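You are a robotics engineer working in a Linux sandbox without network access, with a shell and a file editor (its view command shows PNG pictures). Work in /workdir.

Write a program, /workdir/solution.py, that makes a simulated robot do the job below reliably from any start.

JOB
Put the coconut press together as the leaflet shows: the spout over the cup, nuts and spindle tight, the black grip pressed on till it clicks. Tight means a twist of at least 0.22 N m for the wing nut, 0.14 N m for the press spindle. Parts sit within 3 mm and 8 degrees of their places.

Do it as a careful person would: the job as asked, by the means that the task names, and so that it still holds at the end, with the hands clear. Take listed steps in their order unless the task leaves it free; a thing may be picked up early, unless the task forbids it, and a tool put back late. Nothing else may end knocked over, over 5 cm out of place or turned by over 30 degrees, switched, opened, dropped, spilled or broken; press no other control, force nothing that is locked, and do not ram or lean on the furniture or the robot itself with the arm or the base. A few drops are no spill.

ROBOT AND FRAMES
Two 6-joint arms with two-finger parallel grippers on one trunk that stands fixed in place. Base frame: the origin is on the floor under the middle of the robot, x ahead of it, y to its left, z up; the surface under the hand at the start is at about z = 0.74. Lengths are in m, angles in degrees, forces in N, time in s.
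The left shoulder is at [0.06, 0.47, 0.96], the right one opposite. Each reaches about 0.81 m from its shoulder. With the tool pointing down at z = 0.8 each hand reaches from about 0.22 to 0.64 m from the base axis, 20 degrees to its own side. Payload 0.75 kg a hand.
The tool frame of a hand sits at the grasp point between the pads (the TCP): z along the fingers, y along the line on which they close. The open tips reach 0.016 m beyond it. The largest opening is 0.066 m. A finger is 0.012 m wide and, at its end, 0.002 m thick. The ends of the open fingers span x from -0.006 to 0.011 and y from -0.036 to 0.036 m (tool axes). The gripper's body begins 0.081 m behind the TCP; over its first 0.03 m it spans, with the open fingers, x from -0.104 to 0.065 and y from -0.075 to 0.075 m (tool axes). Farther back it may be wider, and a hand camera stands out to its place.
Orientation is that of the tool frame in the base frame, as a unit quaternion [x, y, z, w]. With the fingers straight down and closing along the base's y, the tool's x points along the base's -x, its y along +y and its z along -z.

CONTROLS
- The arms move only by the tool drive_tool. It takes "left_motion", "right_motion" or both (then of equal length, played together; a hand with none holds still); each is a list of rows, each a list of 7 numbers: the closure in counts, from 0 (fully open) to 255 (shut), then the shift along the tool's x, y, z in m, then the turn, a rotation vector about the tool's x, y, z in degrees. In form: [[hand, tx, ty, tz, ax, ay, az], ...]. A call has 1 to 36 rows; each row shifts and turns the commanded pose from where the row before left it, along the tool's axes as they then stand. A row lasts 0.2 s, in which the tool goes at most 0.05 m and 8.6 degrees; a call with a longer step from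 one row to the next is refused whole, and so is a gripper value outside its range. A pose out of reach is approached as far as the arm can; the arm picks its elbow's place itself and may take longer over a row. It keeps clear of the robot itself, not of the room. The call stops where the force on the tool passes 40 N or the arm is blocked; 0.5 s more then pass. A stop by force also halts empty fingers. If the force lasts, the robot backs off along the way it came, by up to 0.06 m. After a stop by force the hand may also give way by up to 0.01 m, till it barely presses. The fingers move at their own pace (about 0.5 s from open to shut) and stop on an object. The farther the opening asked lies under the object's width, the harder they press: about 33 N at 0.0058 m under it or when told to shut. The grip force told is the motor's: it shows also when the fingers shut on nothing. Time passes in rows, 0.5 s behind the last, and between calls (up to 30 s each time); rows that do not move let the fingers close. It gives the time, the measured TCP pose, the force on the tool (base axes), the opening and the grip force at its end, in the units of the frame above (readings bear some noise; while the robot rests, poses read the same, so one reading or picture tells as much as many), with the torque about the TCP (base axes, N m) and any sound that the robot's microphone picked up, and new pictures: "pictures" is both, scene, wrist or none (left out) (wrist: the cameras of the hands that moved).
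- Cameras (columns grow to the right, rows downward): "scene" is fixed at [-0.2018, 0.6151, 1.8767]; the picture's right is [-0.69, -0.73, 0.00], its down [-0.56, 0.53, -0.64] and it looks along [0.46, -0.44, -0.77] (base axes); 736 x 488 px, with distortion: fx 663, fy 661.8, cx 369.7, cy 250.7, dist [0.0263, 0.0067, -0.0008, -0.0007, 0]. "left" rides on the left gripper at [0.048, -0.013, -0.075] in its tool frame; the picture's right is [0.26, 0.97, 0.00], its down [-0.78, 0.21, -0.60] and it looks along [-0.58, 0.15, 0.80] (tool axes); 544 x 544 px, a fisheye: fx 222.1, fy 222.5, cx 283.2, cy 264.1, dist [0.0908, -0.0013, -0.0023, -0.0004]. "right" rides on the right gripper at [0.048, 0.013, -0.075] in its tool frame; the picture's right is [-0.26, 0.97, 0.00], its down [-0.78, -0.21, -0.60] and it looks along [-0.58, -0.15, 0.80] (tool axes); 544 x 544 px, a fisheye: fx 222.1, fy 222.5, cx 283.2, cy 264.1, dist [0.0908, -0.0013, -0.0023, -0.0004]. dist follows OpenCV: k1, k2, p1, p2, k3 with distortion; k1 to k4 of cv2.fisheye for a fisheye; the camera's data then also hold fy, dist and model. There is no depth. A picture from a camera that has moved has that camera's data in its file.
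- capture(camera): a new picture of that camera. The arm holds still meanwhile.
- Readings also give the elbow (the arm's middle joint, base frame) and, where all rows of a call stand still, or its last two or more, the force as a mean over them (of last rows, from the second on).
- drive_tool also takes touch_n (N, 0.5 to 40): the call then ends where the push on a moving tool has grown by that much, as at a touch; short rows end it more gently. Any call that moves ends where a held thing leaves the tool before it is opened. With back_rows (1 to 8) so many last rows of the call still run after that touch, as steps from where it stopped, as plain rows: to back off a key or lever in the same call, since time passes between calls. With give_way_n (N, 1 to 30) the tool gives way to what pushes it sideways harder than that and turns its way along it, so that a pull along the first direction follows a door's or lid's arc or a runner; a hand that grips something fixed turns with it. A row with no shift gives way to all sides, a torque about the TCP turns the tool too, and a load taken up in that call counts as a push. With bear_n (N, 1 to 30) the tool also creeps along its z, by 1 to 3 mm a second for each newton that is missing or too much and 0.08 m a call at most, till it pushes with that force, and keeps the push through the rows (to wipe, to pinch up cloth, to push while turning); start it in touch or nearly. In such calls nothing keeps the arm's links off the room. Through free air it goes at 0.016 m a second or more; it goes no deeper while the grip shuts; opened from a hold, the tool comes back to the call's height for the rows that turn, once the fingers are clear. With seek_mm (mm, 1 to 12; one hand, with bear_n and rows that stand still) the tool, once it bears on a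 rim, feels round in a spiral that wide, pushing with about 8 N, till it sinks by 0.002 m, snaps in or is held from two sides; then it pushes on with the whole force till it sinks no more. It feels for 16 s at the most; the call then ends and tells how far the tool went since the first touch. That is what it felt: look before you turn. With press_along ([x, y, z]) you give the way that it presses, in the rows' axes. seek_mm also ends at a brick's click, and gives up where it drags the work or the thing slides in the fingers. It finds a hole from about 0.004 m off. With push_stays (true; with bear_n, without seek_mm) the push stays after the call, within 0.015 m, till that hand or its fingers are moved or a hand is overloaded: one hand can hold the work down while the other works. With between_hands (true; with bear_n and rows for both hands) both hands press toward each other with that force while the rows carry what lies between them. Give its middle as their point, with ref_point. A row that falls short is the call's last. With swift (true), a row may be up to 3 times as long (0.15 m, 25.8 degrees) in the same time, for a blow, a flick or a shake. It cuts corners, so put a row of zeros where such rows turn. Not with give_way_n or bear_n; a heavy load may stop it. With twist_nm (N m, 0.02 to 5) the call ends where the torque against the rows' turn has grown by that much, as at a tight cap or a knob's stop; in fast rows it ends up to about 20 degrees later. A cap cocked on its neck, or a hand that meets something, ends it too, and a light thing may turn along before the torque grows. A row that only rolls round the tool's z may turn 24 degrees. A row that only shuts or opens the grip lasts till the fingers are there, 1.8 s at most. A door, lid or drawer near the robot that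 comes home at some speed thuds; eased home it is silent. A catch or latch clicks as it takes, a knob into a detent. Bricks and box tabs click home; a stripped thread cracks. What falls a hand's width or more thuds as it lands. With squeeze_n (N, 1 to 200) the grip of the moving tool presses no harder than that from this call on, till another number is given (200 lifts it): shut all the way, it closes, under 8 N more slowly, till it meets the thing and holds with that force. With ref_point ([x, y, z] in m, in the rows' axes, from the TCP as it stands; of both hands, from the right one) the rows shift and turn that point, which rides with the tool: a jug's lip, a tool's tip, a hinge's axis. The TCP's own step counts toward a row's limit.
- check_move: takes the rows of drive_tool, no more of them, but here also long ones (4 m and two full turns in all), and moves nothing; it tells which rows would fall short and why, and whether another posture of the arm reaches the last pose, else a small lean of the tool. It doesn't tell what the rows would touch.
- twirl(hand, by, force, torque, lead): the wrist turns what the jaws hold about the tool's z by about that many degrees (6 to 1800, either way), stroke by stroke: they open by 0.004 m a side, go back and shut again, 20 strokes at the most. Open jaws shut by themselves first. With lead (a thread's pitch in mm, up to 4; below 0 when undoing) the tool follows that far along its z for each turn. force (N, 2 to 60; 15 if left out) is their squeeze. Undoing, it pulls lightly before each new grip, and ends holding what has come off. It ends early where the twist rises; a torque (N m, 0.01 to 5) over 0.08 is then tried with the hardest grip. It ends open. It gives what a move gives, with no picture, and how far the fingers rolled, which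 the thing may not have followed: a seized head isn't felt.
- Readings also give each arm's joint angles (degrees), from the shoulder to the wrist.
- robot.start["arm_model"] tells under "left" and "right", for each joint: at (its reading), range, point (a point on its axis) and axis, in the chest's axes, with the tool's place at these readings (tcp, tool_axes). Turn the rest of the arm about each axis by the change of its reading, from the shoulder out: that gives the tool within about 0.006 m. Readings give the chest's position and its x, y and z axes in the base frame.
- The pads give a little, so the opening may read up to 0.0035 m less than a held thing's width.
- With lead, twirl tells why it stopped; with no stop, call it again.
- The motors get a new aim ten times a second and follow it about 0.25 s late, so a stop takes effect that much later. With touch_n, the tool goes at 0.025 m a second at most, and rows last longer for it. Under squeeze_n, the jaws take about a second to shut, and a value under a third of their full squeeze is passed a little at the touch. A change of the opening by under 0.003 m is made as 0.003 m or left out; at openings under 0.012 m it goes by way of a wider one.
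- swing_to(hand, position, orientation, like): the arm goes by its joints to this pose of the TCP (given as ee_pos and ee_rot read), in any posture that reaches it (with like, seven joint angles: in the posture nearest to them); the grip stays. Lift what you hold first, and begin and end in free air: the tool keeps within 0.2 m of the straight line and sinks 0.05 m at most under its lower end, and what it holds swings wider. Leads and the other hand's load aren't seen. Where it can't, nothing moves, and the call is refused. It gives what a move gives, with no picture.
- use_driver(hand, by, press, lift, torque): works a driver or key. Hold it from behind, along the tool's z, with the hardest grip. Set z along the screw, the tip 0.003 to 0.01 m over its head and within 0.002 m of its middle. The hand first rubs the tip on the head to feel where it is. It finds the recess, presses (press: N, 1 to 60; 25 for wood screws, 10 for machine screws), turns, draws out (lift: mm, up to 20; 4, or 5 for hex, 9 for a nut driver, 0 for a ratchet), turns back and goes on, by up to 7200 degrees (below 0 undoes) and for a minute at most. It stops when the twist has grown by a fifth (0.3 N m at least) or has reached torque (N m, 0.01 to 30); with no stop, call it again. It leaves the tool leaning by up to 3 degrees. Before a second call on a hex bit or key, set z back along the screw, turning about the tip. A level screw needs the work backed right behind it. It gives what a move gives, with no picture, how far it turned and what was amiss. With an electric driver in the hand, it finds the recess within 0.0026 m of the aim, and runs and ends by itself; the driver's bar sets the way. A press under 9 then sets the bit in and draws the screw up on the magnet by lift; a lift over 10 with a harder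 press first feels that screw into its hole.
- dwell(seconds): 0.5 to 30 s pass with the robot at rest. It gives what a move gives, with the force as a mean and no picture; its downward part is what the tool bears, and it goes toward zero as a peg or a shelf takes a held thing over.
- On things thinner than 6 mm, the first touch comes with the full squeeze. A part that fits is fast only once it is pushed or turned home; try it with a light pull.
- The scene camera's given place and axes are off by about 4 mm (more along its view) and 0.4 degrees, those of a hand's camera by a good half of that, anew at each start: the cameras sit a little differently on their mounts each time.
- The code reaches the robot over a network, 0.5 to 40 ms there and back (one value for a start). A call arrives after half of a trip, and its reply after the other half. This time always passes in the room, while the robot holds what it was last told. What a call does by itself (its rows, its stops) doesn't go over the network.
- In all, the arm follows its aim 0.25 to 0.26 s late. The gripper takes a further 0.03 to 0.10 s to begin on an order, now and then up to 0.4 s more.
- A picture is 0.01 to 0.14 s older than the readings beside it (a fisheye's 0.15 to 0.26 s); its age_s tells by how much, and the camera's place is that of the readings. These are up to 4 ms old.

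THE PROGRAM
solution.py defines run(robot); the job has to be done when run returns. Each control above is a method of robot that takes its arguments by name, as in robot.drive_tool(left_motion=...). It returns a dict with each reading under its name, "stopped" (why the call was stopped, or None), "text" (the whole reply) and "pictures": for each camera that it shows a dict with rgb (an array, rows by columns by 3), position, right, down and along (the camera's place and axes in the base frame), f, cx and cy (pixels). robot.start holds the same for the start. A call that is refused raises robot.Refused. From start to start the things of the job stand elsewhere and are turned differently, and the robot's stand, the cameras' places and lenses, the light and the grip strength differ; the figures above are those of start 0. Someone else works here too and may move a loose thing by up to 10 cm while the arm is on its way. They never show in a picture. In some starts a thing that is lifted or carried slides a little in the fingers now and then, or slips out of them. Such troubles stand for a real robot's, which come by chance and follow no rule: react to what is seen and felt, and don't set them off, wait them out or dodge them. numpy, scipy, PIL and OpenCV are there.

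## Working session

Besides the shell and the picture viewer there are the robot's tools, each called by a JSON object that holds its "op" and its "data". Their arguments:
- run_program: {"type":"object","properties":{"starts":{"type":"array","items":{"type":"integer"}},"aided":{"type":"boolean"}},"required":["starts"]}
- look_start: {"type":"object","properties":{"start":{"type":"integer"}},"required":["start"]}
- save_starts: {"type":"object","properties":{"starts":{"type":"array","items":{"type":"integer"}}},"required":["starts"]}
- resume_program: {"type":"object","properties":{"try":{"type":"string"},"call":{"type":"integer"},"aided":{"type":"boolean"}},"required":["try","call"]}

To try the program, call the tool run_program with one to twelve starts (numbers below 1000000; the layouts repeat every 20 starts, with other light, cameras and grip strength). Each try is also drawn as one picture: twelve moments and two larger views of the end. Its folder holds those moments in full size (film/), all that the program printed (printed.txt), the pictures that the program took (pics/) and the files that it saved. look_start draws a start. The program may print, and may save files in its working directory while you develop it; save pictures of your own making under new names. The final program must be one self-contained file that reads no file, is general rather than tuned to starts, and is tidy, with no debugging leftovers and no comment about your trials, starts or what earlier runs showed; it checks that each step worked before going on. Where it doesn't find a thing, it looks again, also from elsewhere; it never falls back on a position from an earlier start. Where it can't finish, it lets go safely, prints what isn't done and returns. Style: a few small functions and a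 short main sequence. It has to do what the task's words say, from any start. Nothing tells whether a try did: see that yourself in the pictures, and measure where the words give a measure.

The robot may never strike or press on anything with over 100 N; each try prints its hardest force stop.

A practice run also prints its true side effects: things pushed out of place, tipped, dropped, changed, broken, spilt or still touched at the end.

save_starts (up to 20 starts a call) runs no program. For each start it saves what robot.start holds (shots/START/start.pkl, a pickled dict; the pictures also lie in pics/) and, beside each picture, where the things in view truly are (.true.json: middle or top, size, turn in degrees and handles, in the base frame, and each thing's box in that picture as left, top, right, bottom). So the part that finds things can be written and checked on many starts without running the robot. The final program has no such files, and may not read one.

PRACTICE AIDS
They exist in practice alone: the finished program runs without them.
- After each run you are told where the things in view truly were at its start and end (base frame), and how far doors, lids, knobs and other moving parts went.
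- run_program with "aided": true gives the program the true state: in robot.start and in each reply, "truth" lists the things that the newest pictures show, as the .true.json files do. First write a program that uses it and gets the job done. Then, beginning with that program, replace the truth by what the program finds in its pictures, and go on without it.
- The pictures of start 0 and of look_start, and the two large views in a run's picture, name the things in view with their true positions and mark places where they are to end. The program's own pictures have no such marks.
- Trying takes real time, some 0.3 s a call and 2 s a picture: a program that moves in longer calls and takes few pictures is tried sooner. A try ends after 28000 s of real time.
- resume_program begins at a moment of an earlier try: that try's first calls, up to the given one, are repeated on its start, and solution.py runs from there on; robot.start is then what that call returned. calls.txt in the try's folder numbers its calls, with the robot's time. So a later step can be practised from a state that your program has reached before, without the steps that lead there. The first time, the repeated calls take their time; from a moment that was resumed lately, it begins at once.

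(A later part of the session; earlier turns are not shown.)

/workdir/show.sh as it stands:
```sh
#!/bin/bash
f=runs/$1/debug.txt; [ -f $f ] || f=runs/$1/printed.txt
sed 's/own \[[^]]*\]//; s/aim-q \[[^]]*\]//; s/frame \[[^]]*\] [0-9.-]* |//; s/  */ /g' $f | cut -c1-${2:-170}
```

{"op": "run_program", "data": {"starts": [1,2,5,6], "aided": true}}

```text
start 1: the program ran to its end; ended at 1358 s after 739 calls; force stops 0; side effects: none; picture: runs/024_start1/film.png
truly, at the start (base frame, m): press frame middle [0.381, -0.081, 0.842], turned 153.0 degrees; milk cup middle [0.316, 0.187, 0.764], turned -91.0 degrees; milk strainer middle [0.329, 0.301, 0.755], turned -91.0 degrees; drip pan middle [0.496, 0.299, 0.757], turned -91.0 degrees; press basket middle [0.521, 0.175, 0.778], turned -91.0 degrees; plunger middle [0.419, 0.181, 0.762], turned -91.0 degrees; post spacer middle [0.445, -0.295, 0.763], turned -90.0 degrees; post spacer middle [0.445, -0.35, 0.763], turned -90.0 degrees; cross bar middle [0.52, -0.38, 0.75], turned -90.0 degrees; thick washer middle [0.375, -0.295, 0.757], turned -90.0 degrees; thick washer middle [0.375, -0.35, 0.757], turned -90.0 degrees; wing nut middle [0.3, -0.3, 0.754], turned -90.0 degrees; wing nut middle [0.3, -0.372, 0.754], turned -90.0 degrees; press spindle middle [0.445, -0.44, 0.776], turned -90.0 degrees; star grip middle [0.35, -0.45, 0.757], turned -90.0 degrees; fittings tray middle [0.41, -0.38, 0.755], turned -90.0 degrees
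truly, at the end (base frame, m): press frame middle [0.309, -0.051, 0.842], turned 163.0 degrees; milk cup middle [0.324, -0.001, 0.773], turned 72.0 degrees; milk strainer middle [0.324, -0.003, 0.792], turned -18.0 degrees; drip pan middle [0.304, -0.068, 0.819], turned 163.0 degrees; press basket middle [0.3, -0.081, 0.85], turned -92.0 degrees; plunger middle [0.301, -0.082, 0.882], turned 85.0 degrees; post spacer middle [0.371, -0.101, 0.895], turned -17.0 degrees; post spacer middle [0.228, -0.058, 0.895], turned 88.0 degrees; cross bar middle [0.301, -0.08, 0.922], turned -18.0 degrees; thick washer middle [0.228, -0.058, 0.931], turned -17.0 degrees; thick washer middle [0.371, -0.102, 0.931], turned -17.0 degrees; wing nut middle [0.228, -0.058, 0.944], turned -27.0 degrees; wing nut middle [0.372, -0.102, 0.944], turned -38.0 degrees; press spindle middle [0.445, -0.44, 0.776], turned -90.0 degrees; star grip middle [0.35, -0.45, 0.757], turned -90.0 degrees; basket tray middle [0.423, 0.249, 0.748], turned -91.0 degrees
Starting over: the plunger is no longer where it was
Stopped: row 1 steps farther than a row can; nothing moved. Not finished: wing nuts; spindle, star grip.
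The right hand is not parked: the right hand cannot reach [ 0.15 -0.24  1.02]
calls 738 cpu 59

start 2: the program ran to its end; ended at 1564 s after 866 calls; force stops 0; side effects: none; picture: runs/024_start2/film.png
truly, at the start (base frame, m): press frame middle [0.495, -0.08, 0.842], turned -21.0 degrees; milk cup middle [0.352, 0.203, 0.764], turned -89.0 degrees; milk strainer middle [0.361, 0.318, 0.755], turned -89.0 degrees; drip pan middle [0.528, 0.321, 0.757], turned -89.0 degrees; press basket middle [0.557, 0.198, 0.778], turned -89.0 degrees; plunger middle [0.455, 0.201, 0.762], turned -89.0 degrees; post spacer middle [0.489, -0.272, 0.763], turned -89.0 degrees; post spacer middle [0.49, -0.327, 0.763], turned -89.0 degrees; cross bar middle [0.565, -0.356, 0.75], turned -89.0 degrees; thick washer middle [0.419, -0.273, 0.757], turned -89.0 degrees; thick washer middle [0.42, -0.328, 0.757], turned -89.0 degrees; wing nut middle [0.344, -0.28, 0.754], turned -89.0 degrees; wing nut middle [0.345, -0.352, 0.754], turned -89.0 degrees; press spindle middle [0.492, -0.417, 0.776], turned -89.0 degrees; star grip middle [0.397, -0.429, 0.757], turned -89.0 degrees; fittings tray middle [0.455, -0.358, 0.755], turned -89.0 degrees
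truly, at the end (base frame, m): press frame middle [0.345, -0.034, 0.842], turned 143.0 degrees; milk cup middle [0.377, 0.007, 0.773], turned 52.0 degrees; milk strainer middle [0.377, 0.006, 0.792], turned -38.0 degrees; drip pan middle [0.334, -0.048, 0.819], turned 142.0 degrees; press basket middle [0.326, -0.059, 0.85], turned -95.0 degrees; plunger middle [0.326, -0.058, 0.882], turned -85.0 degrees; post spacer middle [0.386, -0.104, 0.895], turned 68.0 degrees; post spacer middle [0.267, -0.013, 0.895], turned 68.0 degrees; cross bar middle [0.327, -0.06, 0.922], turned -37.0 degrees; thick washer middle [0.267, -0.013, 0.931], turned -37.0 degrees; thick washer middle [0.386, -0.104, 0.931], turned 144.0 degrees; wing nut middle [0.267, -0.013, 0.944], turned -50.0 degrees; wing nut middle [0.386, -0.104, 0.944], turned 138.0 degrees; press spindle middle [0.491, -0.417, 0.776], turned -89.0 degrees; star grip middle [0.396, -0.429, 0.757], turned -89.0 degrees; basket tray middle [0.457, 0.269, 0.748], turned -89.0 degrees
Stopped: row 1 steps farther than a row can; nothing moved. Not finished: wing nuts; spindle, star grip.
The right hand is not parked: the right hand cannot reach [ 0.18 -0.2   1.02]
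calls 865 cpu 62

start 5: the program ran to its end; ended at 1819 s after 975 calls; force stops 0; side effects: none; picture: runs/024_start5/film.png
truly, at the start (base frame, m): press frame middle [0.512, -0.136, 0.842], turned 60.0 degrees; milk cup middle [0.319, 0.122, 0.764], turned -90.0 degrees; milk strainer middle [0.33, 0.237, 0.755], turned -90.0 degrees; drip pan middle [0.497, 0.237, 0.757], turned -90.0 degrees; press basket middle [0.524, 0.113, 0.778], turned -90.0 degrees; plunger middle [0.422, 0.118, 0.762], turned -90.0 degrees; post spacer middle [0.492, -0.362, 0.763], turned -84.0 degrees; post spacer middle [0.497, -0.417, 0.763], turned -84.0 degrees; cross bar middle [0.575, -0.44, 0.75], turned -84.0 degrees; thick washer middle [0.422, -0.369, 0.757], turned -84.0 degrees; thick washer middle [0.427, -0.424, 0.757], turned -84.0 degrees; wing nut middle [0.348, -0.382, 0.754], turned -84.0 degrees; wing nut middle [0.355, -0.453, 0.754], turned -84.0 degrees; press spindle middle [0.506, -0.507, 0.776], turned -84.0 degrees; star grip middle [0.412, -0.526, 0.757], turned -84.0 degrees; basket tray middle [0.425, 0.186, 0.748], turned -90.0 degrees
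truly, at the end (base frame, m): press frame middle [0.316, -0.057, 0.842], turned -176.0 degrees; milk cup middle [0.312, -0.004, 0.773], turned -87.0 degrees; milk strainer middle [0.312, -0.004, 0.792], turned 3.0 degrees; drip pan middle [0.317, -0.074, 0.819], turned -178.0 degrees; press basket middle [0.318, -0.086, 0.85], turned -115.0 degrees; plunger middle [0.319, -0.087, 0.882], turned 79.0 degrees; post spacer middle [0.392, -0.083, 0.895], turned 55.0 degrees; post spacer middle [0.244, -0.092, 0.895], turned 115.0 degrees; cross bar middle [0.319, -0.087, 0.922], turned 4.0 degrees; thick washer middle [0.244, -0.092, 0.931], turned -170.0 degrees; thick washer middle [0.393, -0.083, 0.931], turned 10.0 degrees; wing nut middle [0.393, -0.082, 0.944], turned -14.0 degrees; wing nut middle [0.243, -0.092, 0.944], turned -18.0 degrees; press spindle middle [0.319, -0.087, 0.934], turned 106.0 degrees; star grip middle [0.319, -0.087, 0.968], turned 64.0 degrees; fittings tray middle [0.464, -0.45, 0.755], turned -84.0 degrees
The press is put together.
calls 975 cpu 68

start 6: the program ran to its end; ended at 1693 s after 891 calls; force stops 0; side effects: none; picture: runs/024_start6/film.png
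truly, at the start (base frame, m): press frame middle [0.441, -0.081, 0.842], turned 140.0 degrees; milk cup middle [0.357, 0.148, 0.764], turned -84.0 degrees; milk strainer middle [0.355, 0.264, 0.755], turned -84.0 degrees; drip pan middle [0.521, 0.284, 0.757], turned -84.0 degrees; press basket middle [0.562, 0.164, 0.778], turned -84.0 degrees; plunger middle [0.46, 0.157, 0.762], turned -84.0 degrees; post spacer middle [0.487, -0.285, 0.763], turned -89.0 degrees; post spacer middle [0.489, -0.34, 0.763], turned -89.0 degrees; cross bar middle [0.564, -0.368, 0.75], turned -89.0 degrees; thick washer middle [0.417, -0.286, 0.757], turned -89.0 degrees; thick washer middle [0.419, -0.341, 0.757], turned -89.0 degrees; wing nut middle [0.343, -0.293, 0.754], turned -89.0 degrees; wing nut middle [0.344, -0.365, 0.754], turned -89.0 degrees; press spindle middle [0.49, -0.43, 0.776], turned -89.0 degrees; star grip middle [0.396, -0.442, 0.757], turned -89.0 degrees; basket tray middle [0.455, 0.224, 0.748], turned -84.0 degrees
truly, at the end (base frame, m): press frame middle [0.344, -0.043, 0.842], turned 180.0 degrees; milk strainer middle [0.344, 0.011, 0.792], turned 7.0 degrees; drip pan middle [0.344, -0.061, 0.819], turned 179.0 degrees; press basket middle [0.343, -0.074, 0.85], turned -98.0 degrees; plunger middle [0.342, -0.074, 0.882], turned -84.0 degrees; post spacer middle [0.418, -0.073, 0.895], turned 1.0 degrees; post spacer middle [0.268, -0.072, 0.895], turned 1.0 degrees; cross bar middle [0.344, -0.072, 0.922], turned -1.0 degrees; thick washer middle [0.268, -0.072, 0.931], turned 2.0 degrees; thick washer middle [0.418, -0.073, 0.931], turned -180.0 degrees; wing nut middle [0.418, -0.073, 0.944], turned -105.0 degrees; wing nut middle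 [0.268, -0.072, 0.944], turned -22.0 degrees; press spindle middle [0.344, -0.072, 0.934], turned 97.0 degrees; star grip middle [0.344, -0.072, 0.968], turned 59.0 degrees; fittings tray middle [0.451, -0.37, 0.755], turned -89.0 degrees; basket tray middle [0.455, 0.224, 0.748], turned -84.0 degrees
The press is put together.
calls 891 cpu 66
```

```bash
cd /workdir && for r in 024_start1 024_start2; do ./show.sh $r 170 | tail -22; echo; done; for r in 024_start1 024_start2 024_start5 024_start6; do echo $r; ./show.sh $r 170 | grep -E "JUMP|RETRY|NOT SEATED|False|#[0-9]+ drive_tool|Starting" | grep -v "torque grew"; done
```

```text
 j5 -90.4 Tz 0.10 gap 2.6 [ 0.2 1.9 -0.3]
 j5 -88.6 Tz 0.18 gap 2.6 [0.2 1.8 0.4]
 j5 -86.9 Tz 0.15 gap 2.9 [0.4 1.7 0.1]
 j5 -84.9 Tz 0.14 gap 2.9 [-0.7 1.5 -0.1]
 j5 -82.8 Tz 0.17 gap 2.9 [-0.6 1.5 0.2]
 j5 -80.5 Tz 0.14 gap 2.9 [1.2 3.2 0.3]
 j5 -78.6 Tz 0.09 gap 2.9 [1.5 2.5 0.2]
 j5 -76.6 Tz 0.12 gap 3.2 [ 1.9 3.1 -0.2]
 j5 -74.4 Tz 0.11 gap 3.2 [ 2.2 3.6 -0.1]
 j5 -72.7 Tz 0.11 gap 3.2 [2.3 6.9 0.2]
 j5 -70.8 Tz 0.10 gap 2.9 [2. 6.6 0.1]
 j5 -68.6 Tz 0.10 gap 2.9 [ 2.4 6.3 -0.7]
 #731 drive_tool: stopped in row 1 (right hand): the held thing left the tool; the commanded pose is now the measured one 
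 j5 -66.5 Tz 0.02 gap 0.0 [-0.3 -0.8 -0.2]
#731 stroke peak 0.18: tcp [228.56 -50.86 962.59] gap 0.0 F [-0.3 -0.8 -0.2] T [0.08 0. 0.02] 
 #733 drive_tool: None right hand out of reach, approached as far as the arm can: row 5 (row 5: joint 6 at its end (1 is at the shoulder); short by 0.001 m and 3.0 degree
 #734 sees frame True 0.68/0.37 moved [-0.28 -0.2 -0.13] | err [2. 3.8 0.8] tilt 0.0 true 0
 #734 sees wing nut False 0.30/1.00 moved [0. 0. 0.] | err [2.4 4.3 0.7] tilt 0.1 true 0
Stopped: row 1 steps farther than a row can; nothing moved. Not finished: wing nuts; spindle, star grip.
The right hand is not parked: the right hand cannot reach [ 0.15 -0.24 1.02]
 #738 capture: None taken
calls 738 cpu 59

 j5 135.4 Tz 0.10 gap 3.7 [-3.2 -3.9 0. ]
 j5 137.5 Tz 0.10 gap 3.7 [-2.6 -4.6 -2.3]
 j5 139.3 Tz 0.10 gap 3.7 [-3.4 -5.5 -3.2]
 j5 140.8 Tz 0.14 gap 3.7 [-3.2 -5.9 1.2]
 j5 143.5 Tz 0.07 gap 3.7 [-3.6 -6.3 -1.5]
 j5 145.1 Tz 0.20 gap 3.7 [-3.3 -4.2 6.9]
#847 stroke peak 0.22: tcp [262.74 -16.98 961.82] gap 3.7 F [-3.3 -4.2 6.9] T [-0.05 -0.01 0.2 ] 
 #850 sees frame True 0.88/0.32 moved [-0.16 0.19 -0.05] | err [-1.7 -4.1 0.5] tilt 0.0 true 0
 #850 sees wing nut True 0.33/1.00 moved [ 0.09 -0.22 -1.04] | err [-1.2 -3.6 -0.6] tilt 0.1 true 0
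#856 again: tcp [269.64 -14.53 962.29] gap 3.9 F [4. 5.8 0.1] T [-0.04 0.12 0.13] miss [2.82 1.02 1.46] [ 0.42 -0.47 -0.01]
 height -1.0 j5 -32 ('TRUE', [0.267, -0.013, 0.944], -50.0, 0, [0.933, 0.955])
 #857 drive_tool: stopped in row 3 (right hand): the held thing left the tool; the commanded pose is now the measured one 
 j5 -16.0 Tz 0.00 gap 0.0 [-0.9 0.8 -0.2]
#858 stroke peak 0.00: tcp [265.68 -12.65 964.07] gap 0.0 F [-0.9 0.8 -0.2] T [ 0. -0.01 0. ] 
 #860 drive_tool: None right hand out of reach, approached as far as the arm can: row 8 (row 8: joint 6 at its end (1 is at the shoulder); short by 0.001 m and 20.0 degre
 #861 sees frame True 0.69/0.39 moved [-0.9 0.34 0.27] | err [-1.5 -3.8 0.8] tilt 0.1 true 0
 JUMP wing nut 0.35 -> 0.60 [ -0.33 -0.37 0.23 0.02 -0.05 -42.23]
 #861 sees wing nut True 0.60/1.00 moved [0.11 0.08 0.24] | err [-1. -2.4 1.2] tilt 0.1 true 0
Stopped: row 1 steps farther than a row can; nothing moved. Not finished: wing nuts; spindle, star grip.
The right hand is not parked: the right hand cannot reach [ 0.18 -0.2 1.02]
 #865 capture: None taken
calls 865 cpu 62

024_start1
 spot cup [332.96 300.02] 0.75 False
 #205 sees plunger False 0.01/0.95 moved [0. 0. 0.] | err [-36.6 -59.2 0.5] tilt 0.0 true 0
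Starting over: the plunger is no longer where it was
 spot spacer [ 447.19 -291.97] 0.72 False
 spot washer [ 376.78 -346.91] 0.91 False
 spot wing nut [ 301.88 -368.73] 0.73 False
 #353 drive_tool: stopped in row 6 (right hand): the force on the tool changed by as much as was asked; the commanded pose now lies on the row's line, as far along as the
 RETRY insert
 #625 drive_tool: stopped in row 16 (right hand): the held thing left the tool; the commanded pose is now the measured one 
 #629 sees wing nut False 0.22/1.00 moved [0. 0. 0.] | err [2.2 3.2 1.1] tilt 0.1 true 0
 #637 sees wing nut False 0.26/1.00 moved [0. 0. 0.] | err [1.7 3.3 1.1] tilt 0.0 true 0
 #643 sees wing nut False 0.27/1.00 moved [0. 0. 0.] | err [1.7 3.5 1.6] tilt 0.0 true 0
 #651 sees wing nut False 0.27/1.00 moved [0. 0. 0.] | err [2.6 4.4 1. ] tilt 0.0 true 0
 #657 sees wing nut False 0.26/1.00 moved [0. 0. 0.] | err [2.5 4.5 1. ] tilt 0.0 true 0
 #663 sees wing nut False 0.29/1.00 moved [0. 0. 0.] | err [2.5 4.2 1.6] tilt 0.0 true 0
 #669 sees wing nut False 0.29/1.00 moved [0. 0. 0.] | err [2.5 4.4 1. ] tilt 0.0 true 0
 #715 sees wing nut False 0.27/1.00 moved [0. 0. 0.] | err [2.6 4.3 0.8] tilt 0.0 true 0
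 #731 drive_tool: stopped in row 1 (right hand): the held thing left the tool; the commanded pose is now the measured one 
 #733 drive_tool: None right hand out of reach, approached as far as the arm can: row 5 (row 5: joint 6 at its end (1 is at the shoulder); short by 0.001 m and 3.0 degree
 #734 sees wing nut False 0.30/1.00 moved [0. 0. 0.] | err [2.4 4.3 0.7] tilt 0.1 true 0
024_start2
 #263 sees drip pan False 0.00/0.00 moved [0. 0. 0.] | err [ -9.3 -14.8 0.3] tilt 0.1 true 0
 spot spacer [ 483.44 -277.38] 0.78 False
 spot washer [ 414.11 -333.11] 0.93 False
 spot wing nut [ 339.53 -355.81] 0.78 False
 RETRY insert
 RETRY insert
 #607 drive_tool: stopped in row 4 (right hand): the held thing left the tool; the commanded pose is now the measured one 
 #741 drive_tool: stopped in row 5 (right hand): the held thing left the tool; the commanded pose is now the measured one 
 #767 sees wing nut False 0.28/1.00 moved [0. 0. 0.] | err [-1.4 -3.2 -0.5] tilt 0.0 true 0
 #781 sees wing nut False 0.29/1.00 moved [0. 0. 0.] | err [-1.9 -3.3 -0.2] tilt 0.1 true 0
 #804 sees wing nut False 0.30/1.00 moved [0. 0. 0.] | err [-1.2 -2.9 -1.3] tilt 0.0 true 0
 #812 sees wing nut False 0.30/1.00 moved [0. 0. 0.] | err [-1.4 -3.1 -0.5] tilt 0.0 true 0
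 #857 drive_tool: stopped in row 3 (right hand): the held thing left the tool; the commanded pose is now the measured one 
 #860 drive_tool: None right hand out of reach, approached as far as the arm can: row 8 (row 8: joint 6 at its end (1 is at the shoulder); short by 0.001 m and 20.0 degre
 JUMP wing nut 0.35 -> 0.60 [ -0.33 -0.37 0.23 0.02 -0.05 -42.23]
024_start5
 spot cup [339.4 232.64] 0.81 False
 #148 sees cup False 0.43/0.42 moved [0. 0. 0.] | err [ 2.7 -2.5 -0.1] tilt 0.0 true 0
 #297 sees basket False 0.25/0.57 moved [0. 0. 0.] | err [ 3.3 -4. 1.4] tilt 0.1 true 1
 spot spacer [ 493. -364.28] 0.75 False
 spot washer [ 428.25 -426.04] 0.86 False
 spot wing nut [ 349.07 -383.46] 0.69 False
 JUMP spacer 0.47 -> 0.56 [ 0.22 -0.69 -5.17 0.6 0.01 -0. ]
 NOT SEATED
 #942 sees spindle False 0.19/0.46 moved [0. 0. 0.] | err [ 3.6 -4.3 0.5] tilt 0.1 true 0
 #944 sees spindle False 0.20/0.43 moved [0. 0. 0.] | err [ 4.1 -4.2 0.5] tilt 0.1 true 0
 #951 sees spindle False 0.12/0.18 moved [0. 0. 0.] | err [ 3.8 -4.2 0.5] tilt 0.1 true 0
 #953 sees spindle False 0.09/0.17 moved [0. 0. 0.] | err [ 4. -4.1 0.5] tilt 0.0 true 0
 #963 drive_tool: None heard: snap
024_start6
 spot spacer [ 485.44 -283.04] 0.78 False
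 spot washer [ 416.04 -339.73] 0.83 False
 spot wing nut [ 340.28 -291.24] 0.64 False
 #321 drive_tool: stopped in row 7 (right hand): the force on the tool changed by as much as was asked; the commanded pose now lies on the row's line, as far along as the
 #449 drive_tool: stopped in row 5 (right hand): the held thing left the tool; the commanded pose is now the measured one 
 #453 sees wing nut False 0.28/1.00 moved [0. 0. 0.] | err [-1. 0.3 2. ] tilt 0.1 true 0
 #461 sees wing nut False 0.28/1.00 moved [0. 0. 0.] | err [-1.1 0.9 2.3] tilt 0.0 true 0
 #468 sees wing nut False 0.25/1.00 moved [0. 0. 0.] | err [-1. 0.5 2.9] tilt 0.0 true 0
 #477 sees wing nut False 0.26/1.00 moved [0. 0. 0.] | err [-1.4 0.5 2.4] tilt 0.0 true 0
 #483 sees wing nut False 0.23/1.00 moved [0. 0. 0.] | err [-1.2 0.6 2.7] tilt 0.0 true 0
 #490 sees wing nut False 0.27/1.00 moved [0. 0. 0.] | err [-1.7 1.1 2.1] tilt 0.0 true 0
 #497 sees wing nut False 0.24/1.00 moved [0. 0. 0.] | err [-1.7 0.9 2.6] tilt 0.0 true 0
 #508 sees wing nut False 0.28/1.00 moved [0. 0. 0.] | err [-1.6 1. 3.2] tilt 0.0 true 0
 #524 sees wing nut False 0.29/1.00 moved [0. 0. 0.] | err [-1.7 1. 0.4] tilt 0.0 true 0
 #542 sees wing nut False 0.29/1.00 moved [0. 0. 0.] | err [-1.1 0.4 0.9] tilt 0.0 true 0
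 #851 sees spindle False 0.15/0.44 moved [0. 0. 0.] | err [-1.8 -0.1 0.5] tilt 0.2 true 0
 #853 sees spindle False 0.18/0.43 moved [0. 0. 0.] | err [-1.6 -0. 0.5] tilt 0.2 true 0
 #867 sees spindle False 0.01/0.15 moved [0. 0. 0.] | err [-1.6 -0.1 0.5] tilt 0.2 true 0
 #868 sees spindle False 0.01/0.16 moved [0. 0. 0.] | err [-1.5 -0.2 0.4] tilt 0.2 true 0
 #879 drive_tool: None heard: snap
```

```bash
cd /workdir; ls; ls p runs | head -120; wc -l p/*.py; cat show.sh; cat build.py
```

```text
build.py
dev.py
mkck.py
off.py
p
pics
runs
shots
show.sh
solution.py
src
start0
tmp
p:
a_geometry.py
b_vision.py
c_shapes.py
d_world.py
e_plan.py
f_bench.py
g_frame.py
h_place.py
i_screw.py
x1.py
x10.py
x11.py
x12.py
x2.py
x3.py
x4.py
x5.py
x6.py
x7.py
x8.py
x9.py
y_main.py
zz_debug.py

runs:
002_start0
003_start0
004_start0
005_start0
006_start1
006_start2
006_start3
006_start5
006_start8
006_start9
007_start16
007_start2
007_start4
007_start8
007_start9
008_start12
008_start2
009_start12
010_start12
010_start9
011_start12
012_start12
013_start0
013_start3
014_start4
015_start4
016_start0
016_start3
017_start3
018_start3
019_start3
020_start3
021_start3
022_start3
023_start3
024_start1
024_start2
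024_start5
024_start6
  114 p/a_geometry.py
  291 p/b_vision.py
  138 p/c_shapes.py
  302 p/d_world.py
   96 p/e_plan.py
  115 p/f_bench.py
  130 p/g_frame.py
  221 p/h_place.py
   80 p/i_screw.py
   56 p/x1.py
   57 p/x10.py
   34 p/x11.py
   24 p/x12.py
   19 p/x2.py
   11 p/x3.py
   51 p/x4.py
   36 p/x5.py
    8 p/x6.py
    5 p/x7.py
   31 p/x8.py
   47 p/x9.py
   59 p/y_main.py
  147 p/zz_debug.py
 2072 total
#!/bin/bash
f=runs/$1/debug.txt; [ -f $f ] || f=runs/$1/printed.txt
sed 's/own \[[^]]*\]//; s/aim-q \[[^]]*\]//; s/frame \[[^]]*\] [0-9.-]* |//; s/  */ /g' $f | cut -c1-${2:-170}
"""python3 build.py [p/xN.py] [debug] [ck=runs/../ck_N.pkl]  ->  solution.py"""
import sys,re,glob,base64,zlib
files=sorted(f for f in glob.glob('/workdir/p/[a-y]_*.py'))
main=[a for a in sys.argv[1:] if a.endswith('.py') and '=' not in a]
if main: files=[f for f in files if not f.endswith('_main.py')]+main
s=''.join(re.sub(r'^from [a-z]_\w+ import \*\n','',open(f).read(),flags=re.M) for f in files).rstrip()+'\n'
ck=[a[3:] for a in sys.argv[1:] if a.startswith('ck=')]
if 'debug' in sys.argv or ck:
    s=s.replace('bench = Bench(robot)','bench = setup(robot)')
    s+='\n\nRESUME = %r\n'%(base64.b64encode(zlib.compress(open(ck[0],'rb').read())).decode() if ck else None)+open('/workdir/p/zz_debug.py').read()
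else:
    s=re.sub(r'^.*# debug\n','',s,flags=re.M)
out=[a[4:] for a in sys.argv[1:] if a.startswith('out=')]
open(out[0] if out else '/workdir/solution.py','w').write(s); print(len(s.splitlines()),'lines')
```

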